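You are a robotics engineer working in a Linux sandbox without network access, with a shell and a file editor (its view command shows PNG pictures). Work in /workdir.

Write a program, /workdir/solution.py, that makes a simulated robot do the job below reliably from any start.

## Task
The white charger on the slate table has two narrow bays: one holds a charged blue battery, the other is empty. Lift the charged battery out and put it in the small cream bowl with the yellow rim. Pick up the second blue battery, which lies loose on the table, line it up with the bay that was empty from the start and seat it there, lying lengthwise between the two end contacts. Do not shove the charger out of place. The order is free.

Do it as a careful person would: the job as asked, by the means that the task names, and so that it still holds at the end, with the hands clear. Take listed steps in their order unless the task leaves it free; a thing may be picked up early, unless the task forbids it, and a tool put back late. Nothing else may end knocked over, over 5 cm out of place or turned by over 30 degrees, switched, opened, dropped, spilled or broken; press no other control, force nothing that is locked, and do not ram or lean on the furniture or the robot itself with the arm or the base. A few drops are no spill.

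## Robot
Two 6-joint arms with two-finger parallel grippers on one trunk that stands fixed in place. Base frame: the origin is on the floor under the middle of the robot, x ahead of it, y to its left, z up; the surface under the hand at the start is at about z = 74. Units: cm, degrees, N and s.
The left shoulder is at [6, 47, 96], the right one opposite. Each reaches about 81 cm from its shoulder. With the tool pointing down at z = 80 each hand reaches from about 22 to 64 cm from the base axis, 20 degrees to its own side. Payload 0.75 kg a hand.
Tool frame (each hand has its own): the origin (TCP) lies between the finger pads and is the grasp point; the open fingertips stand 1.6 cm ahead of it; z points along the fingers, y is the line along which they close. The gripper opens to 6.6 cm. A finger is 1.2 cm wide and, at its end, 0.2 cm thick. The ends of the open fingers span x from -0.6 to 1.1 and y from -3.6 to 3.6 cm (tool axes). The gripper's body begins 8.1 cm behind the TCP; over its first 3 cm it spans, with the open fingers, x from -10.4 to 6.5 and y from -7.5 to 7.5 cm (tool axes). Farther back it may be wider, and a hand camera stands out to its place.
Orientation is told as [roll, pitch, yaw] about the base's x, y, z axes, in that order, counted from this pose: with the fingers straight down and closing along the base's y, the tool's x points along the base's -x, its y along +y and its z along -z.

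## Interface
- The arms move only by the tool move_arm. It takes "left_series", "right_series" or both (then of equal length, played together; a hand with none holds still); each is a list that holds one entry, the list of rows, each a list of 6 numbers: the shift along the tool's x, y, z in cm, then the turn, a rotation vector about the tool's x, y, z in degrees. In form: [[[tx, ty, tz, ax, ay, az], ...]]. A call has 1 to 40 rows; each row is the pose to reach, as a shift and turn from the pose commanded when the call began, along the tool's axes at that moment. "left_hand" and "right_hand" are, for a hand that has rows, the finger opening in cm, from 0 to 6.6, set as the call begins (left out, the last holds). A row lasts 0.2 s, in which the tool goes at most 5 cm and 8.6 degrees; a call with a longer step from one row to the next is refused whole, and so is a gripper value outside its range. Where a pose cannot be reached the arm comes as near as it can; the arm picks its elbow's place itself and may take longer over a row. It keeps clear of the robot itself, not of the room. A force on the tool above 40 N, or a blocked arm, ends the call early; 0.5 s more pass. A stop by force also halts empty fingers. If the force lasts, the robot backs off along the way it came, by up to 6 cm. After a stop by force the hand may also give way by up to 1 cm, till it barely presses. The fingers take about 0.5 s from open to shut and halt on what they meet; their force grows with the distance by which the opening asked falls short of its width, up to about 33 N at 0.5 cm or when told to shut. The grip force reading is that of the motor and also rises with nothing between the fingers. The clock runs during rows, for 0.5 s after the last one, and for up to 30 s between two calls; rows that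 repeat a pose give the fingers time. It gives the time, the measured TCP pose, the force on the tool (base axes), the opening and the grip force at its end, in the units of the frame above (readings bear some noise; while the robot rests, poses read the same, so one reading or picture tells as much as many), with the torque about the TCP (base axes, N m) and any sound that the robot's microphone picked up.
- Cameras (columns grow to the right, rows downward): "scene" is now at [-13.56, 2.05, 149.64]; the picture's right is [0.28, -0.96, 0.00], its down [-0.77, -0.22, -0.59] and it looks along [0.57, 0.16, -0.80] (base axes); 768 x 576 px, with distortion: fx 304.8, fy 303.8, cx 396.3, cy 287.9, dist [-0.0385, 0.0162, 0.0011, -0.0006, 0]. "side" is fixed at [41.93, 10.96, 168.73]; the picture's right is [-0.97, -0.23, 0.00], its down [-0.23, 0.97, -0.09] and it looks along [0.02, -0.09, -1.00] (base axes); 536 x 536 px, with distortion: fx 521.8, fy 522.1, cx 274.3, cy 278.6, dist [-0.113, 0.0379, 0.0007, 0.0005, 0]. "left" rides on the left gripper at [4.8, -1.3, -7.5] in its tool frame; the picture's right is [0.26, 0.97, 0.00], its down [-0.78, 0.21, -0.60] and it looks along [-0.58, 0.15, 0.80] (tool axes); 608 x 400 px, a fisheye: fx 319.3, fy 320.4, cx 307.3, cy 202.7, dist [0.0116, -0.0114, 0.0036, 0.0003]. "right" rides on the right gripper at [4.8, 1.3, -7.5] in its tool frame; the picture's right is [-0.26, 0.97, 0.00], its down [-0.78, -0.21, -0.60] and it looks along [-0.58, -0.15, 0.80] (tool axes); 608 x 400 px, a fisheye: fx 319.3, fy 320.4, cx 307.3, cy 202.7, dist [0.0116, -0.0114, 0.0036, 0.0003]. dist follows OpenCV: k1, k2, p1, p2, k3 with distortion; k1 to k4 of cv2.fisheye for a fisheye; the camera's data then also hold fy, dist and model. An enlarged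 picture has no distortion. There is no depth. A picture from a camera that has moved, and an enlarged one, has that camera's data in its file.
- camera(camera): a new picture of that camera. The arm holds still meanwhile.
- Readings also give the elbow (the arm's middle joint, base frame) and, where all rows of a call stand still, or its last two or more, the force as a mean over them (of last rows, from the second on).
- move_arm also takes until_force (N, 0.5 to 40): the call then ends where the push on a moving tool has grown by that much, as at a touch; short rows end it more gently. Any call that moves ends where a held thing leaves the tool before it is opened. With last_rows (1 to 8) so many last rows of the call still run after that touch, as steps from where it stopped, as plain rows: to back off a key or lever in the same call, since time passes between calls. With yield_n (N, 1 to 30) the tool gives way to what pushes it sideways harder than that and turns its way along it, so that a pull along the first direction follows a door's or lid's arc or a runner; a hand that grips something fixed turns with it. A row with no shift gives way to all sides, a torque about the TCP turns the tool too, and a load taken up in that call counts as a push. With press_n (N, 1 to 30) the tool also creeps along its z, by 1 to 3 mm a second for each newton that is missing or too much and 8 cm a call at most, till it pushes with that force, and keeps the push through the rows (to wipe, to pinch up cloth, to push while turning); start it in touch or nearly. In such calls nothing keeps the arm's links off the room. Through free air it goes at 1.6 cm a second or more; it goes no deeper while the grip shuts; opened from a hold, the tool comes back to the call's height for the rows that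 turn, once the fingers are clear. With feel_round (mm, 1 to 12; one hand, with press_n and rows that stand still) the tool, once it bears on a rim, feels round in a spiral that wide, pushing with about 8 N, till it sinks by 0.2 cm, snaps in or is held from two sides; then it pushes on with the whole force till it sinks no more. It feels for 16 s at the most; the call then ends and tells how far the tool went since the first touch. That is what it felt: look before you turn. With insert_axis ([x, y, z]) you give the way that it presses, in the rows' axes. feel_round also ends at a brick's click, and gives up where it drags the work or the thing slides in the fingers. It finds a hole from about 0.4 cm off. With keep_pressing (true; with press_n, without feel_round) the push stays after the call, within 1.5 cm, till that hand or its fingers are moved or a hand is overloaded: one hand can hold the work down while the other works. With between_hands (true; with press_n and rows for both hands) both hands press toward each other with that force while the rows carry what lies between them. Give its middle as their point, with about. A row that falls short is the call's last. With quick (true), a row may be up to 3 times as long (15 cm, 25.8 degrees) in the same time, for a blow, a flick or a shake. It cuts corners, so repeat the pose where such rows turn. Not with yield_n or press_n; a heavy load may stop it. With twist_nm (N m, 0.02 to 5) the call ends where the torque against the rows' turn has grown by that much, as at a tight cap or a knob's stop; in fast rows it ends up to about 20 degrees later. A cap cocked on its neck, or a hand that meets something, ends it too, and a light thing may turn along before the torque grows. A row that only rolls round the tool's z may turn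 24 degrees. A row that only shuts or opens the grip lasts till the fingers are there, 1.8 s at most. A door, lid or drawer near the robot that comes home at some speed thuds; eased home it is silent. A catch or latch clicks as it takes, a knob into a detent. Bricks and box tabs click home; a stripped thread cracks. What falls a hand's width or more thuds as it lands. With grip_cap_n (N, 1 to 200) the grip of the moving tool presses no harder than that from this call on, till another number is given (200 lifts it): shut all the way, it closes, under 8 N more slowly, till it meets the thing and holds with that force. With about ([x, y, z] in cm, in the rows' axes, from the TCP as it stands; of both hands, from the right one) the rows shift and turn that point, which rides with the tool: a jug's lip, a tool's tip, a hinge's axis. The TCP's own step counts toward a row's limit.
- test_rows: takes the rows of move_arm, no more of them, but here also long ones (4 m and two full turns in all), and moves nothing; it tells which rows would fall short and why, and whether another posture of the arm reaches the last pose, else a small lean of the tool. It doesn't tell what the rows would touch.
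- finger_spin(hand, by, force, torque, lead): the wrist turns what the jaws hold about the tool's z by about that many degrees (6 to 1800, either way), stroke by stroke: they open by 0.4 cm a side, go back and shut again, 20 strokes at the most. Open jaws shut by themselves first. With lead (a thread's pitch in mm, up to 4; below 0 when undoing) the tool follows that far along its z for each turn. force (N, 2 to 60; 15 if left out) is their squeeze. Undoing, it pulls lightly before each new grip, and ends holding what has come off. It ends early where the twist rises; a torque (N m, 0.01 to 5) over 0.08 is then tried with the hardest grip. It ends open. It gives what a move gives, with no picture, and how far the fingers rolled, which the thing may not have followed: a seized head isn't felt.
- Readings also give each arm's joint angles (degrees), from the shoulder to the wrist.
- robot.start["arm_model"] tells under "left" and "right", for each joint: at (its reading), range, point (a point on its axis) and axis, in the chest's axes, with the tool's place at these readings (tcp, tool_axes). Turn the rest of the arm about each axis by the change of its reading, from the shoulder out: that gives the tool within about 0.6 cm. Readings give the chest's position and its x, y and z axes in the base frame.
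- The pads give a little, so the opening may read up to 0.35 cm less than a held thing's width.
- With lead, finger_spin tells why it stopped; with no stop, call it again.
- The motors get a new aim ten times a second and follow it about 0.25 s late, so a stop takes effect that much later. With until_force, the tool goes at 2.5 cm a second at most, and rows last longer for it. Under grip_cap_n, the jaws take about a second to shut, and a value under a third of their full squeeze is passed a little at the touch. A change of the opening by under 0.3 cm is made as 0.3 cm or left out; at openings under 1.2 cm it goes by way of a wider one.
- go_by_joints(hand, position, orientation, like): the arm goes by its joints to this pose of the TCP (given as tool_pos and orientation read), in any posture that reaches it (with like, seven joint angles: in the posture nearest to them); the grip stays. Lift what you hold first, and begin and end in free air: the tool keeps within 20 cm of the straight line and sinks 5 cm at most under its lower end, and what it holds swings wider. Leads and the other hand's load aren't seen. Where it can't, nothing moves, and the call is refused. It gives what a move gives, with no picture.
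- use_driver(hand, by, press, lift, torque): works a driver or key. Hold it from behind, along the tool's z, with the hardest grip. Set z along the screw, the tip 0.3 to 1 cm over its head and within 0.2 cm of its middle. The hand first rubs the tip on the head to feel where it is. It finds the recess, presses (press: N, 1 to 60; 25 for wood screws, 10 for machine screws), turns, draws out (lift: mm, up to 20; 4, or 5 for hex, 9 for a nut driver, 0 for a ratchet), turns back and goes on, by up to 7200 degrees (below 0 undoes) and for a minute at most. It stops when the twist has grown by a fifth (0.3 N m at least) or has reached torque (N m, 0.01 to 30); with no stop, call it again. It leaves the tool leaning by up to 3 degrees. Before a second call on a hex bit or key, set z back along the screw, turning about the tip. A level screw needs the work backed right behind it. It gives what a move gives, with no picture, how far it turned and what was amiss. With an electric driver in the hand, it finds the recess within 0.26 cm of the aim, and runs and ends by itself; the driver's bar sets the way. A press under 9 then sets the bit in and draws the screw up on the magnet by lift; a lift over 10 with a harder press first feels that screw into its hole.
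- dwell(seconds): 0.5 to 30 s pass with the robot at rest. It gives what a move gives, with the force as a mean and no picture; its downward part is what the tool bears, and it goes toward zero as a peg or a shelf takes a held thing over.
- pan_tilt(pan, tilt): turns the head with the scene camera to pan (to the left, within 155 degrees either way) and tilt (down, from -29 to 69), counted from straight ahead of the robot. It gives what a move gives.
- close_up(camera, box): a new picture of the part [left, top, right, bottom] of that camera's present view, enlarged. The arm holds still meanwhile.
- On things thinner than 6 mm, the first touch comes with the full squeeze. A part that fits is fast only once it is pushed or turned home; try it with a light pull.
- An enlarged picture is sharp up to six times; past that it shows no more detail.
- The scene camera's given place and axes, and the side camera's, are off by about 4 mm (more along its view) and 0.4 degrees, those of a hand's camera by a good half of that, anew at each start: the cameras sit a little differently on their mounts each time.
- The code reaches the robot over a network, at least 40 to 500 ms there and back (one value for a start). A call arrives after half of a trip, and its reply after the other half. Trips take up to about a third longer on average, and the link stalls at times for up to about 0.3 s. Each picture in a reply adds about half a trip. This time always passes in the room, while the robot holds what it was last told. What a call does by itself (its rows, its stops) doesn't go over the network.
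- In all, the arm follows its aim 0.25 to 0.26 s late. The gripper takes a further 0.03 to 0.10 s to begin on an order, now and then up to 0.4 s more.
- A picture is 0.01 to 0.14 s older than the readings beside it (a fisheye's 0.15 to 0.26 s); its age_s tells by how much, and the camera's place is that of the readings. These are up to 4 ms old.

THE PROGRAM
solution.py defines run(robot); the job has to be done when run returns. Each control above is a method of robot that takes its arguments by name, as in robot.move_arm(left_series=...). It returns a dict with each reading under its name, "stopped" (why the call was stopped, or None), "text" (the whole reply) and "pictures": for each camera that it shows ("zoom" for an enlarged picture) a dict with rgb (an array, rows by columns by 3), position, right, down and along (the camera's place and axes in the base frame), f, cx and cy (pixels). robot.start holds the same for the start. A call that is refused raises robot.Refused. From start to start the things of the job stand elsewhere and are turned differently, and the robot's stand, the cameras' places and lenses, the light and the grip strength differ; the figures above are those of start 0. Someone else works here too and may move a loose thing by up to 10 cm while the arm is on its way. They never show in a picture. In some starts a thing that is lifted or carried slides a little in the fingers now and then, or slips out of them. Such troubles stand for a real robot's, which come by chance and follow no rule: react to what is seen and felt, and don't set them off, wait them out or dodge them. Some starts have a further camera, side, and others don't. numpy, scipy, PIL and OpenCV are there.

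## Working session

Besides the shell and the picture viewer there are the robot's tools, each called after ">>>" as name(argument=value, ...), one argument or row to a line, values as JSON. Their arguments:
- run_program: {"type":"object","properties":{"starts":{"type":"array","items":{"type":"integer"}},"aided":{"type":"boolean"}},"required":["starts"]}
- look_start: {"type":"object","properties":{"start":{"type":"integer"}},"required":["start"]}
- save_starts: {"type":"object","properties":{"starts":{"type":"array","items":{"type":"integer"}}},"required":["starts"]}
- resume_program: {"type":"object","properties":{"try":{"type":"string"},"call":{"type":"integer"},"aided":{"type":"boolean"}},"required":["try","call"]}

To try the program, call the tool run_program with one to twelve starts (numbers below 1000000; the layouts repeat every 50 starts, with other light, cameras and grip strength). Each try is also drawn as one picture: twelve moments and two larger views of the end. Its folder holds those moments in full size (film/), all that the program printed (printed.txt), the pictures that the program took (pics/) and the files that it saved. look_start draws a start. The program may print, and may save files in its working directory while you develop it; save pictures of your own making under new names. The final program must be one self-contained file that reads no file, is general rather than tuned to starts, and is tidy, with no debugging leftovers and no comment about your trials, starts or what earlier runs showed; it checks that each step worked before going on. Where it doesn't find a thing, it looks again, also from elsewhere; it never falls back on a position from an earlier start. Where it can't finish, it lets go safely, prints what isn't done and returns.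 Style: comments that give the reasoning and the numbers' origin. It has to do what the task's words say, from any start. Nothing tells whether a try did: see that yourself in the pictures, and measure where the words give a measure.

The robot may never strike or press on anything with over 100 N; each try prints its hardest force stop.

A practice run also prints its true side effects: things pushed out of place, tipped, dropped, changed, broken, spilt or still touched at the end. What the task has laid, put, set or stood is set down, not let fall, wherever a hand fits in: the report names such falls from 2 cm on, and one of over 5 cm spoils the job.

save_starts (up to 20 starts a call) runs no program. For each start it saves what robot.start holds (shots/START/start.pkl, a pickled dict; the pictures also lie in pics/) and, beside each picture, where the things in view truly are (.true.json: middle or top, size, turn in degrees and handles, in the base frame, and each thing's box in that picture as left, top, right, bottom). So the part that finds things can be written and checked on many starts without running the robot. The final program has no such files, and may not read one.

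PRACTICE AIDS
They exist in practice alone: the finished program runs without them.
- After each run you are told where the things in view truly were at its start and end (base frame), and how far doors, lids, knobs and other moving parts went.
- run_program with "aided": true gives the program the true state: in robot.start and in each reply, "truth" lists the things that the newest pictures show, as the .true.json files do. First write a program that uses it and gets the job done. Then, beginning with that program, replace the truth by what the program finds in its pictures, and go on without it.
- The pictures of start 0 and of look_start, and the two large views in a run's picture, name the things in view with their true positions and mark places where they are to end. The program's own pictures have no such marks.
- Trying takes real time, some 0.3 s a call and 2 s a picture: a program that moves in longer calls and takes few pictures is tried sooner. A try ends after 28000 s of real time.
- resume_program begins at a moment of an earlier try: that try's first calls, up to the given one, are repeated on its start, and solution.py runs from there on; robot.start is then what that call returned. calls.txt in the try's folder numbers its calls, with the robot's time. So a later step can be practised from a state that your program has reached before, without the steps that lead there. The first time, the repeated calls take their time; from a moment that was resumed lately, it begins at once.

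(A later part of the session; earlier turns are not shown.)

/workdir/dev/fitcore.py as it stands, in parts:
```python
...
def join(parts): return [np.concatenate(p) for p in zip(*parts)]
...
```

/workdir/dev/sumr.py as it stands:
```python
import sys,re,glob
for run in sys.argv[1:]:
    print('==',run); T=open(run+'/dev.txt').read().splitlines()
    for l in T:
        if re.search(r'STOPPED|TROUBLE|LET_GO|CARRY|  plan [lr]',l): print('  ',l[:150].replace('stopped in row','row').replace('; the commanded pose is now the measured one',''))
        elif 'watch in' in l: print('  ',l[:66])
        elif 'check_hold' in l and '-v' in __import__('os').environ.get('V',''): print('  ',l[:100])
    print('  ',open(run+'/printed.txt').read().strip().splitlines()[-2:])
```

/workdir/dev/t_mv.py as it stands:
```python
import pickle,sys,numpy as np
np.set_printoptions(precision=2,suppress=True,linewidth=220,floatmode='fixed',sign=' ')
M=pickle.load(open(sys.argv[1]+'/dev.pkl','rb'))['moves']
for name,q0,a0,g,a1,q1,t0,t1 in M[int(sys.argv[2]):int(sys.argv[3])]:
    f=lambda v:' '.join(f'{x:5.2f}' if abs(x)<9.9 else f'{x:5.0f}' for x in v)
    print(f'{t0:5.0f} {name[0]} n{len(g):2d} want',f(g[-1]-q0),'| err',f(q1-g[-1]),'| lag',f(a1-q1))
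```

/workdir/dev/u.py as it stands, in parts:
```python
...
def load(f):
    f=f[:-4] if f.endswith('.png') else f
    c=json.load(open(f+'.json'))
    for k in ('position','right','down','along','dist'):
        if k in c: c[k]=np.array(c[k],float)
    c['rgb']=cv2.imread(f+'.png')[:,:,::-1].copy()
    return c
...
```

```bash
cd /workdir && sed -n 1,200p runs/012_start0/dev.txt | cut -c1-210 | awk '$1>=30 && $1<=100'
```

```text
  37.0   travel right to [ 53.52 -15.38  80.06] err [-0.13 -0.04 -0.37 -0.16  0.22  0.10] q [ 42  57  49 -22  80 126] 
  37.0       truth [([51.3, -2.1, 76.7], -90.0, 9), ([54.9, -17.5, 74.7], -171.0, 0)]
  37.0     cells#18 ['[ 55.22 -17.76  74.72] h-84.0 t0.0 L0.93']
  37.0     fit#18 cell 87/98 [ 55.16 -18.05  74.43] h-81.5 t0.5 moved [-0.07 -0.29 -0.29 -0.45 -0.05  2.52]
  37.0     fit#18 cell 87/98 [ 55.16 -18.05  74.43] h-81.5 t0.5 moved [-0.07 -0.29 -0.29 -0.45 -0.05  2.52]
  37.0     fit#18 cell 51/98 [ 55.32 -19.24  74.51] h98.0 t-1.2 moved [-0.04 -0.19 -0.20 -1.22 -0.13  2.03]
  40.6   move right err [-0.07 -0.05 -0.10 -0.05  0.05  0.10] 
  40.6       truth [([51.3, -2.1, 76.7], -90.0, 9), ([54.9, -17.5, 74.7], -171.0, 0)]
  40.6     fit#20 cell 90/98 [ 55.14 -18.00  74.52] h-81.6 t0.2 moved [-0.02  0.05  0.09  0.24  0.04 -0.07]
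  40.6     fit#20 cell 90/98 [ 55.14 -18.00  74.52] h-81.6 t0.2 moved [-0.02  0.05  0.09  0.24  0.04 -0.07]
  42.8   move right err [-0.03 -0.05 -0.20 -0.20  0.15 -0.14] 
  42.8       truth [([51.3, -2.1, 76.7], -90.0, 9), ([54.9, -17.5, 74.7], -171.0, 0)]
  42.8     fit#22 cell 87/98 [ 55.15 -17.97  74.55] h-81.5 t0.1 moved [ 0.01  0.03  0.03  0.08  0.01  0.05]
  42.8     fit#22 cell 87/98 [ 55.15 -17.97  74.55] h-81.5 t0.1 moved [ 0.01  0.03  0.03  0.08  0.01  0.05]
  44.6   inch right err [-0.18 -0.07 -0.41 -0.47  0.41 -0.10] 
  46.1   inch right err [-0.11 -0.09 -0.23 -0.28  0.02  0.09] 
  47.5   inch right err [ 0.17  0.05  0.05  0.31 -0.55 -0.27] 
  49.1   inch right err [-0.13 -0.08 -0.16 -0.07  0.23  0.11] 
  50.6   inch right err [ 0.08  0.04  0.01  0.23 -0.26  0.05] 
  52.5   inch right err [-0.04  0.19  0.02 -0.48 -0.48 -0.02] 
  52.5       truth [([51.3, -2.1, 76.7], -90.0, 9), ([54.9, -17.5, 74.7], -171.0, 0)]
  52.5     fit#29 cell 82/98 [ 55.19 -18.01  74.55] h-81.5 t0.2 moved [ 0.03 -0.04 -0.00 -0.07 -0.01 -0.04]
  52.5     fit#29 cell 82/98 [ 55.19 -18.01  74.55] h-81.5 t0.2 moved [ 0.03 -0.04 -0.00 -0.07 -0.01 -0.04]
  53.9   set_fingers right 0 -> 1.27 F 33.5 
  57.0   move right err [-0.24 -0.10 -0.42 -0.17  0.51 -0.22] 
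  57.0       truth [([51.3, -2.1, 76.7], -90.0, 9), ([54.6, -17.7, 76.5], -171.0, 3)]
  57.0     fit#32 cell 63/71 [ 54.94 -18.14  76.31] h-80.1 t0.8 moved [ 0.02 -0.03 -0.01 -0.47 -0.06  1.70]
  57.0     fit#32 cell 63/71 [ 54.94 -18.14  76.31] h-80.1 t0.8 moved [ 0.02 -0.03 -0.01 -0.47 -0.06  1.70]
  57.0   check_hold held [-0.55  0.01  0.23] axis [-0.90  0.03  0.43] open 1.29 
  57.0 SEAT loose right
  64.0   travel right to [ 50.89   2.09  79.89] err [-0.03  0.06 -0.30 -0.00  0.14  0.14] q [ 50  58  47 -12  53  61] 
  64.0       truth [([51.3, -2.1, 76.7], -90.0, 9), ([50.7, 2.4, 79.8], -91.0, 2)]
  64.0     fit#34 charger 171/182 [49.99 -0.13 76.05] h0.1 t0.1 moved [ 0.05 -0.01  0.05 -0.08 -0.07  0.00]
  64.0   correct left by [-0.05  0.01 -0.05  0.08  0.07 -0.00] off [-0.24  0.04 -0.09  1.13  1.10 -1.71] shift [ 0.65  0.15  0.01] 
  64.0       truth [([51.3, -2.1, 76.7], -90.0, 9), ([50.7, 2.4, 79.9], -91.0, 2)]
  64.0     fit#35 charger 123/123 [50.28 -0.36 75.93] h-0.1 t-0.6 moved [ 0.35 -0.24 -0.07 -0.69  0.63 -0.19]
  64.0   correct right by [-0.35  0.24  0.07  0.69 -0.63  0.19] off [ 0.91  0.16  0.12 -4.99 -1.31  1.66] shift [-0.70  0.70 -0.05] 
  64.0     fit#35 cell 61/73 [ 51.05   2.30  79.73] h-0.5 t0.4 moved [-0.00 -0.04 -0.00  0.01  0.14 -0.86]
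  64.0     fit#35 cell 61/73 [ 51.05   2.30  79.73] h-0.5 t0.4 moved [-0.00 -0.04 -0.00  0.01  0.14 -0.86]
  64.0   check_hold held [-0.55 -0.02  0.22] axis [-0.90  0.01  0.43] open 1.29 
  64.0     fit#34 cell2 79/136 [ 50.96   2.33  79.92] h0.0 t4.0 moved [-0.09  0.02  0.19 -0.03 -3.65  0.52]
  64.0   watch in bay frame [-0.52  0.25  3.21] h-0.0 t4.0 held [-0.55  0.04  0.02] [-0.93  0.03  0.37] 
  67.6   move right err [-0.16 -0.02 -0.25 -0.14  0.28  0.17] 
  69.2   inch right err [ 0.14  0.09  0.02  0.05 -0.31 -0.30] 
  70.9   inch right err [-0.25 -0.14 -0.50 -0.52  0.60  0.15] 
  72.7 STOPPED stopped in row 4 (right hand): the force on the tool passed its limit at 40 N (the readings are from after the stop); the commanded pose is now the measured one
  72.7 LET_GO loose right
  75.2   move right err [-0.14 -0.10 -0.49 -0.60  0.67  0.03] 
  76.0 LAY_DOWN loose right
  89.4   travel right to [30.27 -0.44 76.33] err [ 0.06  0.07  0.06 -0.08 -0.21 -0.09] q [ 53  42  84  32  49 -83] 
  89.4       truth [([51.3, -2.1, 76.7], -90.0, 9), ([29.8, 0.0, 76.6], 29.0, 13)]
  89.4     fit#44 cell 68/74 [ 30.10   0.15  76.40] h118.0 t-3.7 moved [ 0.04  0.08 -0.17 -3.09 -1.78 -1.96]
  89.4     fit#44 cell 68/74 [ 30.10   0.15  76.40] h117.9 t-3.8 moved [ 0.04  0.08 -0.17  2.20  1.02 -1.94]
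  89.4   check_hold held [-0.53 -0.04  0.20] axis [-0.90 -0.00  0.43] open 1.29 
  92.6   move right err [ 0.02 -0.10  0.03 -0.19 -0.15  0.19] 
  93.6   set_fingers right 2.3 -> 2.29 F 0.0 
  97.5   move right err [-0.04 -0.05 -0.19 -0.18  0.06 -0.02] 
  97.5       truth [([51.3, -2.1, 76.7], -90.0, 9), ([29.8, -0.2, 74.7], 31.0, 9)]
  97.5     cells#48 ['[30.09 -0.02 74.54] h120.0 t0.0 L0.97']
  97.5     fit#48 cell 95/98 [30.06 -0.00 74.42] h120.2 t0.1 moved [-0.03  0.02 -0.12  0.12  0.07  0.21]
  97.5     fit#48 cell 95/98 [30.06 -0.00 74.42] h120.2 t0.1 moved [-0.03  0.02 -0.12  0.12  0.07  0.21]
  97.5     fit#48 cell 58/98 [ 29.39   1.17  74.38] h-59.8 t-0.1 moved [-0.05  0.07 -0.16  0.12  0.07  0.25]
  97.5 TROUBLE Trouble('the right arm was stopped: stopped in row 4 (right hand): the force on the tool passed its limit at 40 N (the readings are from after the stop); the commanded pose is now the measured on
  97.5 SURVEY
```

```bash
cd /workdir && python3 dev/t_mv.py runs/012_start0 10 26; sed -n 30,48p runs/012_start0/calls.txt | cut -c1-420; cat runs/012_start0/printed.txt | tail -20
```

```text
   48 r n 3 want  0.00  0.00  0.00  0.26  0.38 -0.58 | err  0.00  0.00  0.40 -0.06 -0.18 -0.02 | lag -0.03 -2.45 -0.61  0.19  0.40 -0.23
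   49 r n 2 want  0.00  0.00  0.00 -0.11 -0.38  0.35 | err  0.00 -0.10 -0.20  0.01  0.18 -0.15 | lag -0.03 -2.35 -0.41 -0.14 -0.40  0.40
   51 r n 4 want  0.00  0.88  0.00 -1.05 -0.28  0.57 | err  0.10  0.12 -0.40  0.35  0.18 -0.07 | lag -0.13 -0.42 -0.01 -0.52 -0.40  0.33
   54 r n10 want -0.00 -2.32  0.29  0.19  1.79 -0.96 | err -0.10  0.32  0.21  0.21  0.01  0.06 | lag -0.03 -3.04 -0.14 -0.08  0.19 -0.31
   57 r n28 want    11 -4.58  1.85    10   -27   -68 | err  0.10  0.38 -0.25  0.14 -0.06 -0.06 | lag  0.05 -0.68 -0.61  0.04 -0.14 -0.22
   64 r n 8 want -1.46  4.48 -7.66  4.90  5.43 -4.42 | err  0.06  0.12  0.06  0.20  0.07 -0.18 | lag -0.20 -0.42 -0.91 -0.03  0.15 -0.07
   68 r n 3 want  0.00  0.11  0.00 -0.41 -0.43  0.38 | err  0.00  0.39 -0.70 -0.19  0.23  0.32 | lag -0.20 -0.70 -0.21  0.02 -0.45 -0.07
   69 r n 3 want  0.00  0.00  0.00  0.23  0.44 -0.49 | err  0.00  0.00  0.60  0.37 -0.14 -0.21 | lag -0.20 -0.70 -0.81 -0.23  0.36 -0.04
   73 r n 7 want -0.00 -1.58 -0.75  0.33  2.27 -0.60 | err  0.00  0.88 -0.95  0.27  0.93 -0.30 | lag  0.00 -3.59  0.13 -0.11 -0.71  0.06
   76 r n54 want  3.71   -20    47    40   -11  -140 | err  0.09 -0.03 -0.12 -0.33 -0.05  0.38 | lag  0.04 -2.51  0.20  0.48 -0.17 -0.63
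   89 r n 9 want -1.46  2.03  1.84  7.06 -2.75 -9.81 | err -0.04 -0.03  0.16 -0.26 -0.05 -0.09 | lag -0.11 -0.31 -0.08  0.43 -0.14 -0.16
   94 r n14 want -2.41 -6.54  2.24 -2.17  4.64  1.01 | err  0.01  0.14  0.16 -0.03 -0.14 -0.01 | lag -0.17 -2.55 -0.10 -0.13  0.32  0.26
   98 l n23 want -4.86   -44    30   -34    24    99 | err  0.06  0.61 -0.39  0.01  0.59  0.43 | lag -0.22 -1.80  0.45 -0.18 -0.37 -0.18
  104 r n25 want   -31   -44  9.05   -32    39   109 | err  0.07  0.45 -0.25 -0.01  0.22  0.26 | lag -0.24 -1.62 -0.60 -0.16  0.00 -0.01
  110 l n23 want  5.42    42   -27    34   -27   -98 | err -0.12 -0.35  0.12 -0.39 -0.20  0.27 | lag  0.28  0.05 -0.97  0.56 -0.02 -0.52
  118 r n27 want    29    42 -6.19    39   -39  -116 | err  0.12  0.02 -0.21  0.07 -0.25 -0.16 | lag  0.05 -0.32 -0.64  0.10  0.06 -0.09
30 53.9 s move_arm
31 57.0 s move_arm
32 57.1 s camera
33 64.0 s move_arm
34 64.2 s close_up
35 64.4 s camera
36 67.6 s move_arm
37 69.2 s move_arm
38 70.9 s move_arm
39 72.7 s move_arm
40 75.2 s move_arm
41 76.0 s go_by_joints
42 85.5 s move_arm
43 89.4 s move_arm
44 89.5 s camera
45 92.6 s move_arm
46 93.6 s move_arm
47 97.5 s move_arm
48 97.6 s camera
Looking again: the right arm was stopped: stopped in row 4 (right hand): the force on the tool passed its limit at 40 N (the readings are from after the stop); the commanded pose is now the measured one.
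Done: the loose cell seated in the empty bay.
Done: the charged cell in the bowl.
```

```bash
cd /workdir && for s in 0 1 3 4 5 6; do echo "== $s"; grep "fit#.* charger" runs/012_start$s/dev.txt | head -1 | cut -c1-80; python3 dev/sumr.py runs/012_start$s; done
```

```text
== 0
  11.6     fit#9 charger 204/206 [49.91 -0.12 76.03] h0.1 t0.4 moved [-0.09 -0.1
== runs/012_start0
     18.0 CARRY loose
     18.0   plan right grip axis [-0.91  0.00  0.42] pitch 25 roll 10 
     64.0   watch in bay frame [-0.52  0.25  3.21] h-0.0 t4.0 held [-
     72.7 STOPPED row 4 (right hand): the force on the tool passed its limit at 40 N (the readings are from after the stop); the commanded pos
     72.7 LET_GO loose right
     97.5 TROUBLE Trouble('the right arm was stopped: row 4 (right hand): the force on the tool passed its limit at 40 N (the readings are fro
    116.2 CARRY loose
    116.2   plan right grip axis [-0.87  0.00  0.50] pitch 30 roll 0 
    157.3   watch in bay frame [-0.21  0.19  3.02] h-0.0 t1.9 held [-
    165.5   watch in bay frame [ 0.06  0.01  1.50] h1.6 t0.1 held [-0
    168.4   watch in bay frame [-0.22 -0.18  1.01] h-1.6 t-2.3 held [
    180.9   watch in bay frame [-0.06 -0.05  0.92] h-0.3 t-1.7 held [
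    190.4   watch in bay frame [ 0.06  0.11  1.44] h0.6 t2.7 held [-0
    194.9   watch in bay frame [-0.05 -0.06  1.46] h-1.6 t-2.7 held [
    207.7   watch in bay frame [ 0.06 -0.00  1.46] h0.1 t0.7 held [-0
    210.9   watch in bay frame [-0.18 -0.31  0.55] h-0.1 t-0.4 held [
    216.7 CARRY charged
    216.7   plan left grip axis [-0.91  0.00  0.42] pitch 25 roll -9 
   ['Done: the loose cell seated in the empty bay.', 'Done: the charged cell in the bowl.']
== 1
  13.7     fit#9 charger 204/206 [45.04 -4.67 76.49] h0.5 t0.6 moved [-0.56  0.1
== runs/012_start1
     21.9 CARRY loose
     21.9   plan right grip axis [-0.98  0.00  0.17] pitch 10 roll -5 
     76.4   watch in bay frame [-0.24  0.17  3.03] h0.6 t1.7 held [-0
     84.8   watch in bay frame [-0.02 -0.03  1.56] h-0.3 t-2.2 held [
     88.8   watch in bay frame [ 0.01 -0.03  0.24] h0.4 t-0.7 held [-
     96.3 CARRY charged
     96.3   plan right grip axis [-0.91  0.00  0.42] pitch 25 roll 0 
   ['Done: the loose cell seated in the empty bay.', 'Done: the charged cell in the bowl.']
== 3
  11.2     fit#9 charger 167/170 [44.74 -9.67 76.08] h0.3 t0.4 moved [-0.06 -0.0
== runs/012_start3
     17.9 CARRY loose
     17.9   plan right grip axis [-0.98  0.00  0.17] pitch 10 roll 0 
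     63.4   watch in bay frame [-0.17  0.12  3.20] h-0.6 t1.5 held [-
     68.3   watch in bay frame [ 0.06  0.06  1.47] h0.2 t-1.6 held [-
     71.1   watch in bay frame [-0.11 -0.06  0.20] h-0.4 t-1.7 held [
     76.8 CARRY charged
     76.8   plan right grip axis [-1.00  0.00  0.09] pitch 5 roll 0 
   ['Done: the loose cell seated in the empty bay.', 'Done: the charged cell in the bowl.']
== 4
  10.5     fit#9 charger 204/206 [ 49.61   0.77  76.55] h0.4 t0.8 moved [-0.39 -
== runs/012_start4
     16.6 CARRY loose
     16.6   plan right grip axis [-0.87  0.00  0.50] pitch 30 roll -5 
     58.8   watch in bay frame [-0.13  0.02  3.21] h0.1 t-0.4 held [-
     70.5   watch in bay frame [ 0.01 -0.13  1.40] h-0.5 t-0.6 held [
     72.9   watch in bay frame [-0.18 -0.15  0.29] h0.4 t-0.6 held [-
     78.1 CARRY charged
     78.1   plan left grip axis [-0.91  0.00  0.42] pitch 25 roll -6 
    108.4 STOPPED row 4 (left hand): the held thing left the tool
    108.4 LET_GO charged left
    109.4 TROUBLE Trouble('the left arm was stopped: row 4 (left hand): the held thing left the tool; the commanded pose is now the measured o
    122.3 CARRY charged
    122.3   plan right grip axis [-0.91  0.00  0.42] pitch 25 roll 0 
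    136.3 LET_GO charged right
    136.3 TROUBLE Trouble('the right arm cannot reach along its way')
    148.4 CARRY charged
    148.4   plan right grip axis [-0.91  0.00  0.42] pitch 25 roll 0 
    161.8 LET_GO charged right
    161.8 TROUBLE Trouble('the right arm cannot reach along its way')
    173.9 CARRY charged
    173.9   plan right grip axis [-0.91  0.00  0.42] pitch 25 roll 0 
    187.4 LET_GO charged right
    187.4 TROUBLE Trouble('the right arm cannot reach along its way')
    199.5 CARRY charged
    199.5   plan right grip axis [-0.87  0.00  0.50] pitch 30 roll 0 
    213.0 LET_GO charged right
    213.0 TROUBLE Trouble('the right arm cannot reach along its way')
    225.2 CARRY charged
    225.2   plan right grip axis [-0.91  0.00  0.42] pitch 25 roll 0 
    238.9 CARRY charged
    238.9   plan right grip axis [-0.82  0.00  0.57] pitch 35 roll 3 
    282.4 CARRY charged
    282.4   plan left grip axis [ 1.00 -0.00 -0.09] pitch 5 roll 0 
   ['Done: the loose cell seated in the empty bay.', 'Done: the charged cell in the bowl.']
== 5
  11.3     fit#9 charger 205/206 [45.40 -4.90 75.70] h0.5 t1.3 moved [ 0.20 -0.1
== runs/012_start5
     17.9 CARRY loose
     17.9   plan right grip axis [ 0.97 -0.00 -0.26] pitch 15 roll -5 
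     62.4   watch in bay frame [-0.42  0.50  3.45] h178.7 t1.3 held [
     70.9   watch in bay frame [-0.02 -0.06  1.39] h180.0 t0.4 held [
     73.6   watch in bay frame [ 0.26 -0.11 -0.08] h-179.2 t-3.1 held
     79.2 CARRY charged
     79.2   plan right grip axis [-0.98  0.00  0.17] pitch 10 roll 0 
    120.0 CARRY charged
    120.0   plan left grip axis [-1.00  0.00  0.09] pitch 5 roll 0 
   ['Done: the loose cell seated in the empty bay.', 'Done: the charged cell in the bowl.']
== 6
  10.8     fit#9 charger 167/170 [49.79 -9.37 76.19] h-0.1 t0.5 moved [-0.21 -0.
== runs/012_start6
     17.1 CARRY loose
     17.1   plan right grip axis [ 0.97 -0.00 -0.26] pitch 15 roll 0 
     54.1   watch in bay frame [-0.16  0.03  3.39] h179.7 t3.1 held [
     60.8   watch in bay frame [-0.03  0.08  1.42] h179.3 t-0.4 held 
     63.3   watch in bay frame [-0.20 -0.09  0.35] h-179.9 t-0.8 held
     68.8 CARRY charged
     68.8   plan right grip axis [-0.98  0.00  0.17] pitch 10 roll 0 
    109.3 CARRY charged
    109.3   plan left grip axis [-1.00  0.00  0.09] pitch 5 roll 0 
   ['Done: the loose cell seated in the empty bay.', 'Done: the charged cell in the bowl.']
```

```bash
cd /workdir && cat > dev/t_el.py <<'E'
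import pickle,sys,glob,numpy as np
np.set_printoptions(precision=2,suppress=True,linewidth=220,floatmode='fixed',sign=' ')
f=lambda v:' '.join(f'{x:5.2f}' if abs(x)<9.9 else f'{x:5.0f}' for x in v)
rows=[]
for run in sorted(glob.glob('runs/011*')+glob.glob('runs/012*')):
    for name,q0,a0,g,a1,q1,t0,t1 in pickle.load(open(run+'/dev.pkl','rb'))['moves']:
        if abs(a1-a0)[2]<1e-6 and abs(a1-a0).max()<5: rows.append((q0[2],run[-2:],name[0],q0,a0,a1,q1))
for e,r,n,q0,a0,a1,q1 in sorted(rows,key=lambda r:r[0]):
    print(r,n,f'{q0[1]:3.0f} {e:3.0f} {q0[4]:3.0f}','| dAim',f((a1-a0)[[1,3,4,5]]),'| dq',f(q1-q0),'| lag0',f((a0-q0)[[1,2,4]]))
E
python3 dev/t_el.py
```

```text
t4 l  65  36  60 | dAim  1.35 -1.41 -1.60  1.64 | dq  0.00  1.00 -0.10 -1.10 -1.20  1.30 | lag0 -0.68 -0.46 -0.18
t0 r  63  39  58 | dAim  0.00  0.35  1.11 -0.67 | dq  0.00  0.00  0.60  0.60  0.30 -0.70 | lag0 -0.70 -0.21 -0.45
t0 r  63  39  58 | dAim  0.22 -0.55 -0.80  0.70 | dq  0.00  0.50 -0.70 -0.60 -0.20  0.70 | lag0 -0.42 -0.91  0.15
t4 r  63  42  65 | dAim  0.17 -0.16  0.12 -2.63 | dq -0.10 -0.10  0.20 -0.40 -0.30 -2.20 | lag0 -3.64  0.83 -0.86
t4 r  61  43  66 | dAim  3.39 -0.62 -0.71  0.84 | dq  0.00  1.40  0.00 -0.50 -0.60  0.40 | lag0 -3.11  0.63 -0.71
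t4 r  63  43  65 | dAim -2.42 -0.56  0.16 -2.73 | dq  0.00  0.10 -0.20 -0.40  0.20 -2.70 | lag0 -1.12  0.63 -0.83
t4 r  61  43  66 | dAim -1.57 -0.28  0.21 -0.17 | dq  0.00  0.00 -0.40 -0.30  0.20  0.00 | lag0 -1.54  0.23 -0.72
t0 l  62  43  53 | dAim  0.92 -0.93 -1.49  1.26 | dq -0.10  0.90 -0.30 -0.20 -0.70  0.40 | lag0 -0.39  0.13 -0.32
t0 l  61  43  54 | dAim  0.69 -0.58  0.21 -0.17 | dq  0.00  0.50 -0.10 -0.60 -0.40 -0.20 | lag0 -0.57  0.03 -0.93
t0 r  63  45  79 | dAim  0.41 -0.38 -0.08  0.00 | dq  0.00  0.40  0.10  0.00 -0.20  0.00 | lag0 -0.65  0.29 -0.36
t0 r  64  45  79 | dAim -2.50  0.05 -0.04  0.00 | dq  0.00 -0.60  0.90 -0.20 -0.70  0.20 | lag0 -0.64  0.19 -0.24
t0 r  63  45  78 | dAim  0.00  0.75  1.08 -1.07 | dq  0.00  0.00  0.40  0.20  0.20 -0.60 | lag0 -2.45 -0.21 -0.48
t0 r  63  45  78 | dAim  2.93 -1.08 -0.10  0.43 | dq  0.10  1.00 -0.40 -0.70 -0.10  0.50 | lag0 -2.35 -0.41 -0.40
t0 r  63  46  79 | dAim  0.00 -0.44 -1.00  0.83 | dq  0.00 -0.10 -0.20 -0.10 -0.20  0.20 | lag0 -2.45 -0.61  0.40
t0 r  63  46  78 | dAim  0.00 -0.01 -1.00  0.59 | dq -0.10 -0.10 -0.50  0.10 -0.10  0.30 | lag0 -2.55 -0.71  0.42
t0 r  60  48  49 | dAim -2.45  0.51  0.57 -0.64 | dq  0.00  0.00  0.00  0.30  0.50 -0.30 | lag0 -0.63 -0.52 -0.20
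t0 r  60  48  50 | dAim  0.00 -0.37 -0.74  0.00 | dq  0.00 -0.10  0.00 -0.10 -0.50 -0.30 | lag0 -3.08 -0.52 -0.13
t0 r  60  48  49 | dAim  3.13  1.66  1.12  1.47 | dq -0.20  0.20 -0.20  1.20  0.60  1.60 | lag0 -2.98 -0.52 -0.38
t0 r  60  48  50 | dAim  0.42 -0.75 -0.53  0.72 | dq  0.00  0.50 -0.10 -0.60 -0.50  0.60 | lag0 -0.56 -0.62 -0.17
t1 r  57  48  66 | dAim  0.00  0.77  0.93 -0.84 | dq  0.00  0.10  0.00  0.40  0.50 -0.60 | lag0 -0.55 -0.40 -0.39
t1 r  57  48  67 | dAim  1.52  0.17 -1.27 -0.44 | dq  0.00  1.30 -0.10  0.00 -1.00 -0.20 | lag0 -0.65 -0.40  0.04
t1 r  56  49  66 | dAim  0.18 -0.56 -0.82  0.63 | dq -0.20  0.40 -0.60  0.00 -0.10  0.10 | lag0 -0.33 -1.00  0.33
t0 r  60  49  49 | dAim  0.00 -0.24 -0.55  0.88 | dq  0.00 -0.10  0.00 -0.30 -0.50  0.80 | lag0 -3.19 -0.04 -0.27
t0 r  59  49  48 | dAim  0.00 -0.16  0.00 -0.46 | dq  0.10  0.00  0.00 -0.40  0.00 -0.10 | lag0 -3.09 -0.04 -0.33
t0 r  59  49  48 | dAim  0.00 -0.26  0.59  0.68 | dq  0.00 -0.10  0.10  0.00  0.30  0.00 | lag0 -3.09 -0.04 -0.33
t0 r  59  49  48 | dAim  2.74 -0.00 -0.55  0.07 | dq  0.00  0.20  0.10 -0.70 -0.20  0.60 | lag0 -2.99 -0.14 -0.03
t0 r  59  49  49 | dAim  0.63 -0.55 -0.81  0.72 | dq  0.00  0.50 -0.40  0.00 -0.10 -0.10 | lag0 -0.74 -0.98  0.15
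t0 r  60  49  48 | dAim  0.00  0.00 -0.29 -0.22 | dq  0.00  0.10  0.00  0.50 -0.30 -0.40 | lag0 -0.45 -0.24 -0.38
t0 r  60  49  48 | dAim  0.00 -0.43 -0.11  0.56 | dq  0.00  0.30  0.00 -0.30 -0.20  0.20 | lag0 -0.55 -0.24 -0.37
t0 r  59  51  47 | dAim -0.04 -0.34 -0.43  0.50 | dq  0.00 -0.40  0.80 -0.30 -0.70  0.60 | lag0 -3.17  0.23 -0.21
t0 r  59  51  47 | dAim  0.00 -0.27 -0.69  0.44 | dq  0.00 -0.40  0.70 -0.70 -1.10  0.50 | lag0 -3.18 -0.04 -0.18
t0 r  59  51  47 | dAim  2.78 -0.10  0.13 -0.58 | dq  0.20  0.60  0.00 -0.80 -0.10  0.20 | lag0 -3.02  0.13 -0.73
t0 r  59  51  47 | dAim -2.38 -0.68  0.00  0.94 | dq -0.10  0.00  0.00 -0.10 -0.10  0.00 | lag0 -0.84  0.13 -0.49
t0 r  59  51  47 | dAim -0.05  0.77  0.68 -0.78 | dq  0.00 -0.10 -0.10  0.50  0.50 -0.20 | lag0 -3.22  0.13 -0.39
t0 r  59  51  47 | dAim  0.00 -0.68 -0.45  0.63 | dq  0.00  0.00 -0.20 -0.30  0.20  0.20 | lag0 -3.02 -0.07 -0.08
t0 r  58  51  46 | dAim  2.44 -0.12 -0.40  0.71 | dq  0.00  0.60 -0.30 -0.20 -0.20  0.80 | lag0 -2.58 -0.54  0.03
t0 r  59  51  46 | dAim  2.92  2.01  1.26 -1.05 | dq  0.00  0.50  0.00  1.60  1.00 -0.80 | lag0 -2.82 -0.37 -0.54
t0 r  59  52  46 | dAim  0.00 -0.56 -0.49  0.52 | dq  0.00 -0.10  0.00 -0.30 -0.10  0.60 | lag0 -2.78 -0.74  0.23
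t0 r  58  52  46 | dAim  0.00 -0.02  0.59 -0.60 | dq  0.10 -0.10 -0.20 -0.30  0.40 -0.60 | lag0 -2.68 -0.74 -0.16
t0 r  59  52  47 | dAim  0.00 -0.58 -1.00  0.75 | dq  0.00  0.00 -0.20 -0.60 -0.40  0.50 | lag0 -2.82 -0.57  0.06
t4 r  58  54  42 | dAim  0.19 -0.23 -0.48  0.34 | dq  0.00  0.40  0.10 -0.60 -0.50  0.70 | lag0 -0.35 -0.06 -0.08
t4 r  58  54  42 | dAim -0.06 -0.31 -0.39  0.46 | dq -0.10 -0.10  0.10 -0.40 -0.30  0.40 | lag0 -3.08 -0.06 -0.13
t4 r  58  54  42 | dAim  0.00 -0.15 -0.22  0.00 | dq  0.00  0.10  0.00  0.00  0.00  0.00 | lag0 -0.56 -0.16 -0.06
t4 r  58  54  42 | dAim -2.42  0.51  0.65 -0.51 | dq  0.00  0.00 -0.10  0.60  0.50 -0.70 | lag0 -0.66 -0.16 -0.28
t4 r  58  54  42 | dAim -0.11  0.48 -0.05 -0.63 | dq  0.00  0.00  0.10  0.00  0.00  0.10 | lag0 -3.04 -0.16 -0.22
t4 r  58  54  42 | dAim  3.51  1.16 -0.07 -0.97 | dq  0.00  0.80  0.20  0.80 -0.70 -0.70 | lag0 -3.04 -0.16 -0.56
t4 r  58  55  42 | dAim  0.00 -0.46 -0.29  0.00 | dq  0.00 -0.10 -0.10 -0.20  0.00 -0.30 | lag0 -3.14 -0.26 -0.26
t5 r  52  60  57 | dAim  0.00 -0.05 -0.37  0.50 | dq  0.00  0.10  0.00 -0.20 -0.30  0.60 | lag0 -0.67 -0.00 -0.27
t5 r  52  60  57 | dAim  1.40  0.54 -0.68  0.35 | dq  0.00  1.00  0.20  0.30 -0.90  0.00 | lag0 -0.77 -0.00 -0.34
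t5 r  52  60  56 | dAim  0.00 -0.16  0.75 -0.65 | dq  0.00  0.00 -0.10 -0.10  0.70 -0.50 | lag0 -0.67 -0.10 -0.32
t5 r  52  60  57 | dAim  0.11  0.54 -0.93  0.56 | dq  0.00  0.60 -0.40  0.80 -0.50  0.10 | lag0 -0.17 -0.50  0.10
t7 r  51  60  55 | dAim  2.57 -0.63 -0.56  0.46 | dq  0.00  0.30  0.20 -0.50 -0.50  0.30 | lag0 -2.73 -0.05 -0.10
t7 r  52  61  54 | dAim  1.24  0.36 -0.75  1.51 | dq  0.00  1.00  0.20  0.30 -1.10  1.40 | lag0 -0.47 -0.25 -0.16
t7 r  51  62  62 | dAim  0.90 -0.62 -1.35  0.60 | dq  0.00  0.80 -0.10 -0.10 -0.90  0.60 | lag0 -0.50 -0.55  0.01
t7 r  51  62  62 | dAim  0.25  0.44  0.88 -0.10 | dq -0.10  0.30 -0.10  0.40  0.80 -0.40 | lag0 -0.45 -0.65 -0.07
t7 r  51  62  62 | dAim  0.11 -0.30 -1.26 -1.31 | dq  0.00  0.30 -0.40 -0.30 -0.80 -1.30 | lag0 -0.26 -1.05  0.38
t6 r  50  64  51 | dAim  2.57 -0.50  0.00  0.27 | dq  0.10  0.40  0.00 -0.40 -0.10  0.40 | lag0 -2.70 -0.29 -0.45
t6 r  50  64  51 | dAim  1.13  0.34 -0.25 -0.82 | dq  0.00  1.00 -0.10  0.20 -0.20 -0.70 | lag0 -0.54 -0.29 -0.35
t3 r  49  65  61 | dAim  1.43  0.45 -0.94  0.52 | dq -0.10  1.40 -0.20  0.20 -0.40  0.40 | lag0 -0.55 -0.49  0.05
t6 r  50  65  52 | dAim  0.00  0.01 -0.97  0.20 | dq  0.10 -0.10 -0.20 -0.40 -0.60  0.50 | lag0 -2.80 -0.49 -0.08
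t6 r  50  65  56 | dAim  0.10  0.32  0.66 -0.56 | dq  0.00  0.20  0.00  0.30  0.40  0.20 | lag0 -0.21 -0.57  0.01
t3 r  48  65  61 | dAim  0.40 -0.34  0.00  0.45 | dq  0.00  0.60 -0.30  0.00  0.00  0.30 | lag0 -0.36 -0.79  0.05
t6 r  49  65  57 | dAim  0.43  0.00  0.27 -0.46 | dq  0.00  0.50  0.10  0.10  0.00 -0.60 | lag0 -0.19 -0.67  0.02
t6 r  49  65  57 | dAim  0.75 -0.38 -1.48  0.68 | dq  0.00  0.70 -0.20 -0.50 -1.20  0.40 | lag0 -0.26 -0.77  0.29
t5 r  48  67  56 | dAim  0.00  0.34  0.69 -0.05 | dq  0.00  0.10  0.00 -0.20  0.60  0.00 | lag0 -0.42 -0.41  0.02
t5 r  48  67  56 | dAim  1.10 -0.87 -1.33  0.86 | dq  0.00  0.80 -0.10  0.10 -0.60  0.00 | lag0 -0.52 -0.41  0.12
t5 r  47  68  56 | dAim  0.39 -0.25 -0.61 -1.80 | dq  0.00  0.60 -0.30 -0.10 -0.60 -1.50 | lag0 -0.22 -0.71  0.04
t7 l  48  72  60 | dAim  0.95 -0.43 -1.29  0.63 | dq -0.10  0.70  0.00 -0.50 -1.40  0.10 | lag0 -0.34 -0.16 -0.11
t7 l  49  72  58 | dAim  0.07  0.37  0.41 -0.63 | dq  0.00  0.10  0.00  0.00  0.40  0.10 | lag0 -0.09 -0.16 -0.00
t7 l  49  72  59 | dAim -0.00  0.02 -0.52 -0.09 | dq  0.00  0.00  0.00  0.40 -0.20 -0.10 | lag0 -0.11 -0.16  0.01
t7 l  48  72  59 | dAim  0.09  0.12  0.84 -0.11 | dq  0.00  0.10 -0.10  0.20  0.80 -0.20 | lag0 -0.33 -0.26 -0.15
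t7 l  48  72  59 | dAim  0.57  0.12  0.00 -0.75 | dq  0.00  0.70 -0.30  0.20  0.00 -0.50 | lag0 -0.20 -0.56 -0.15
t6 l  48  72  59 | dAim  0.96 -0.37 -0.87  0.49 | dq  0.00  0.60  0.20  0.00 -1.00  0.00 | lag0 -0.40 -0.23  0.02
t6 l  48  72  59 | dAim  0.55  0.57  0.78 -0.69 | dq -0.10  0.10  0.00  0.40  0.20 -0.40 | lag0 -0.50 -0.33 -0.42
t6 l  48  72  59 | dAim  0.04  0.00 -0.44  0.00 | dq  0.00  0.40 -0.10  0.00 -0.30  0.00 | lag0 -0.05 -0.33  0.16
t6 l  49  72  58 | dAim -0.03 -0.14  0.26 -0.02 | dq  0.00  0.30  0.00 -0.30  0.10  0.00 | lag0 -0.04 -0.43  0.15
t5 l  48  73  57 | dAim  0.12  0.37  0.92 -0.51 | dq  0.00  0.20  0.00  0.00  0.90 -0.10 | lag0 -0.20 -0.66  0.13
t5 l  48  73  58 | dAim  0.88 -0.73 -1.36  0.77 | dq  0.00  0.80 -0.10  0.00 -0.70  0.00 | lag0 -0.28 -0.66  0.15
t5 l  47  74  58 | dAim  0.54 -0.67 -1.27  0.34 | dq  0.00  0.50 -0.30 -0.70 -1.10  0.30 | lag0 -0.24 -0.96  0.30
t3 r  43  76  56 | dAim  0.48 -0.28 -0.24  0.59 | dq  0.00  0.40  0.10 -0.30 -0.30  0.20 | lag0 -0.40  0.22 -0.34
t3 r  44  76  56 | dAim  0.89 -0.31 -1.15  0.28 | dq  0.00  0.60  0.30 -0.50 -1.40  0.80 | lag0 -0.32  0.12 -0.28
t4 l  47  77  51 | dAim  0.00 -0.03 -0.11 -0.46 | dq  0.00  0.10  0.00 -0.40  0.00  0.00 | lag0 -0.46 -0.40 -0.45
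t4 l  47  77  51 | dAim  0.00  0.30  0.10  0.00 | dq  0.10  0.00 -0.10  0.00 -0.10  0.00 | lag0 -0.56 -0.40 -0.55
t4 l  46  77  52 | dAim  1.09 -0.78 -0.57  0.92 | dq  0.00  1.10 -0.10 -0.20 -0.50  0.50 | lag0 -0.45 -0.50 -0.38
t4 l  45  77  52 | dAim  0.33  0.46 -1.02 -0.53 | dq  0.20  0.40 -0.40  0.20 -0.20 -0.30 | lag0 -0.38 -0.90  0.44
t1 r  44  79  44 | dAim  1.06 -1.35 -0.94  1.68 | dq -0.10  0.90 -0.20 -0.80 -0.90  1.20 | lag0 -0.44 -0.39 -0.24
t6 r  45  79  40 | dAim  1.19  0.39 -0.83 -0.52 | dq  0.00  0.70  0.10  0.00 -1.30 -0.30 | lag0 -0.52 -0.39 -0.51
t6 r  46  79  40 | dAim -4.88  0.37  2.69 -0.87 | dq  0.00 -2.10 -0.10  0.30  2.90 -0.40 | lag0 -0.33 -0.39 -0.02
t6 r  46  79  39 | dAim -0.00  0.00  0.51  0.46 | dq  0.00  0.30  0.00  0.50  0.50  0.00 | lag0 -0.03 -0.49 -0.04
t1 r  43  79  44 | dAim  0.49 -0.67 -0.25 -2.22 | dq  0.00  0.60 -0.20 -0.60 -0.10 -2.30 | lag0 -0.34 -0.59 -0.09
t6 r  45  79  41 | dAim  0.30 -0.47 -1.09  0.51 | dq -0.10  0.60 -0.50 -0.10 -0.20  0.30 | lag0 -0.22 -0.89  0.38
t0 r  44  87  47 | dAim  1.08  2.97 -1.15 -2.77 | dq  0.00  1.00  0.00  2.50 -0.80 -2.30 | lag0 -0.47 -0.39  0.36
t0 r  43  87  47 | dAim  0.51  0.26 -0.08 -0.40 | dq  0.00  0.30  0.00  0.40 -0.60 -0.70 | lag0 -0.48 -0.49 -0.46
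t0 r  43  87  47 | dAim  0.00 -0.50  0.41  0.59 | dq  0.10  0.20 -0.10 -0.30  0.10  0.50 | lag0 -0.27 -0.49  0.06
t1 r  32 103  52 | dAim  0.60 -0.61  0.71  0.78 | dq -0.10  0.20  0.60 -0.10  0.00  0.20 | lag0 -0.44  0.42 -0.34
t1 r  32 104  52 | dAim  0.77  0.64 -1.92 -0.86 | dq  0.00  1.00  0.00  0.50 -1.70 -0.50 | lag0 -0.04 -0.18  0.37
t4 r  31 115  35 | dAim  0.02 -0.04 -0.33 -0.35 | dq  0.00  0.20  0.00 -0.30 -0.10 -0.10 | lag0 -0.07 -0.42  0.07
t4 r  31 115  34 | dAim  0.07  0.79  0.13 -1.13 | dq  0.00  0.10 -0.10  0.60  0.20 -0.80 | lag0 -0.03 -0.52  0.14
t4 r  30 115  34 | dAim  0.62 -1.35  0.31  1.35 | dq -0.10  0.70 -0.20 -1.20  0.30  1.50 | lag0  0.05 -0.72  0.13
t7 r  26 117  46 | dAim  0.55 -0.23  0.13  0.00 | dq -0.10  0.20  0.40 -0.10 -0.50  0.00 | lag0 -0.22  0.40 -0.52
t7 r  26 117  46 | dAim -0.12  0.38 -0.61 -0.20 | dq  0.00  0.10  0.10  0.00 -0.50  0.00 | lag0  0.13  0.00  0.11
t7 r  26 117  45 | dAim  1.18 -0.81 -1.11  0.97 | dq -0.20  1.20  0.00 -0.50 -1.10  0.50 | lag0 -0.09 -0.10 -0.00
t7 r  25 118  45 | dAim  0.52  0.28 -0.17 -0.57 | dq  0.00  0.50  0.30  0.20 -0.40 -0.30 | lag0 -0.17  0.20 -0.15
t7 r  25 119  44 | dAim  1.09 -1.07 -1.41  1.25 | dq  0.00  1.20  0.00 -0.50 -1.00  0.60 | lag0 -0.15 -0.10  0.08
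t5 r  24 125  34 | dAim -4.81 -2.83  3.60  3.43 | dq  0.10 -3.00 -0.10 -2.70  3.10  3.30 | lag0 -0.28 -0.26 -0.07
t5 r  23 125  36 | dAim  1.41  2.20 -1.36 -2.25 | dq  0.00  1.40 -0.10  2.00 -1.20 -2.00 | lag0 -0.29 -0.36  0.09
t5 r  22 125  35 | dAim  0.11 -0.36  0.05  0.00 | dq  0.00  0.30  0.00 -0.20  0.00  0.10 | lag0  0.06 -0.46  0.36
t5 r  23 125  35 | dAim  0.04 -0.11  0.08  0.00 | dq  0.00  0.20 -0.10 -0.40  0.40  0.00 | lag0 -0.13 -0.46  0.41
t5 r  22 125  35 | dAim  0.65  0.05  0.69  0.55 | dq  0.00  0.50 -0.10  0.40  0.10  0.30 | lag0 -0.09 -0.56 -0.24
t3 r  20 126  37 | dAim  0.47 -0.04 -0.30  0.00 | dq  0.10  0.60  0.10  0.30 -0.70 -0.40 | lag0  0.15  0.09 -0.11
t3 r  21 126  36 | dAim  0.05 -0.34  0.14  0.64 | dq -0.10  0.30  0.10  0.00  0.20  0.10 | lag0  0.02 -0.01  0.29
t3 r  21 126  37 | dAim  1.33  1.59 -1.55 -1.85 | dq  0.00  0.90  0.00  1.00 -1.30 -0.90 | lag0 -0.23 -0.11  0.23
t3 r  22 126  35 | dAim  0.00  0.01  0.33 -0.03 | dq  0.10  0.30  0.00  0.00  0.40 -0.10 | lag0  0.20 -0.11 -0.02
```

```bash
cd /workdir && cat > solution.py <<'E'
def run(robot):
    print(robot.start["text"][:1500])
    r = robot.camera(camera="left")
    r = robot.close_up(camera="left", box=[200,80,420,300])
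E
```

```text
(no output)
```

>>> resume_program(
  try="012_start0",
  call=39,
  aided=true,
)

```text
start 0: the program ran to its end; ended at 73 s after 2 calls; force stops 1, the hardest at 40 N; side effects: cell is still touched; picture: runs/013_start0/film.png
truly, at the start (base frame, cm): rechargeable cell middle [51.3, -2.1, 76.7], turned -90.0 degrees; small mixing bowl middle [48.9, 20.9, 76.8], turned -68.0 degrees; rechargeable cell middle [54.9, -17.5, 74.7], turned -171.0 degrees; left charger bay top [51.2, 2.2, 76.0], turned -90.0 degrees; cell charger middle [49.7, 0.0, 75.6], turned -90.0 degrees; cell charger cord middle [62.6, 1.6, 77.2]
truly, at the end (base frame, cm): rechargeable cell middle [51.3, -2.1, 76.7], turned -90.0 degrees; small mixing bowl middle [48.9, 20.9, 76.8], turned -68.0 degrees; rechargeable cell middle [51.3, 2.3, 78.1], turned -91.0 degrees; left charger bay top [51.2, 2.2, 76.0], turned -90.0 degrees; cell charger middle [49.7, 0.0, 75.6], turned -90.0 degrees; cell charger cord middle [62.6, 1.6, 77.2]; cell charger plug middle [73.0, 0.0, 76.1], turned -90.0 degrees
time_s: 72.7
left_tool_pos: [52.12, 13.96, 92.07]
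left_orientation: [0.0, -32.7, -90.1]
left_ft_force: [-12.0, 5.6, -2.9]
left_mean force: [-2.25, 0.68, 0.94]
left_moment: [-0.15, -0.28, 0.16]
left_opening: 6.6
left_finger_force: 0.1
left_joint angles: [25.7, 35.6, 0.0, 69.9, 33.0, 63.2, -76.7]
left_elbow: [26.11, 37.3, 116.91]
right_tool_pos: [50.95, 1.12, 79.4]
right_orientation: [13.3, -17.4, -7.6]
right_ft_force: [16.4, 18.5, -1.4]
right_mean force: [9.51, 10.86, -5.73]
right_moment: [-0.21, 0.29, -0.03]
right_opening: 1.29
right_finger_force: 32.9
right_joint angles: [49.0, 63.1, 0.0, 39.0, -7.8, 57.4, 57.5]
right_elbow: [25.29, -24.8, 104.27]
right joints allow a turn about the tool's z of: [110.0, -230.0]
chest position: [-0.02, 0.02, 96.01]
chest axes: [[1.0, 0.0, 0.0], [0.0, 1.0, 0.0], [0.0, 0.0, 1.0]]
head pan, tilt: [0.0, 51.9]
stops so far: 1, the hardest at 40 N
stopped in row 4 (right hand): the force on the tool passed its limit at 40 N (the readings are from after the stop); the commanded pose is now the measured one
```

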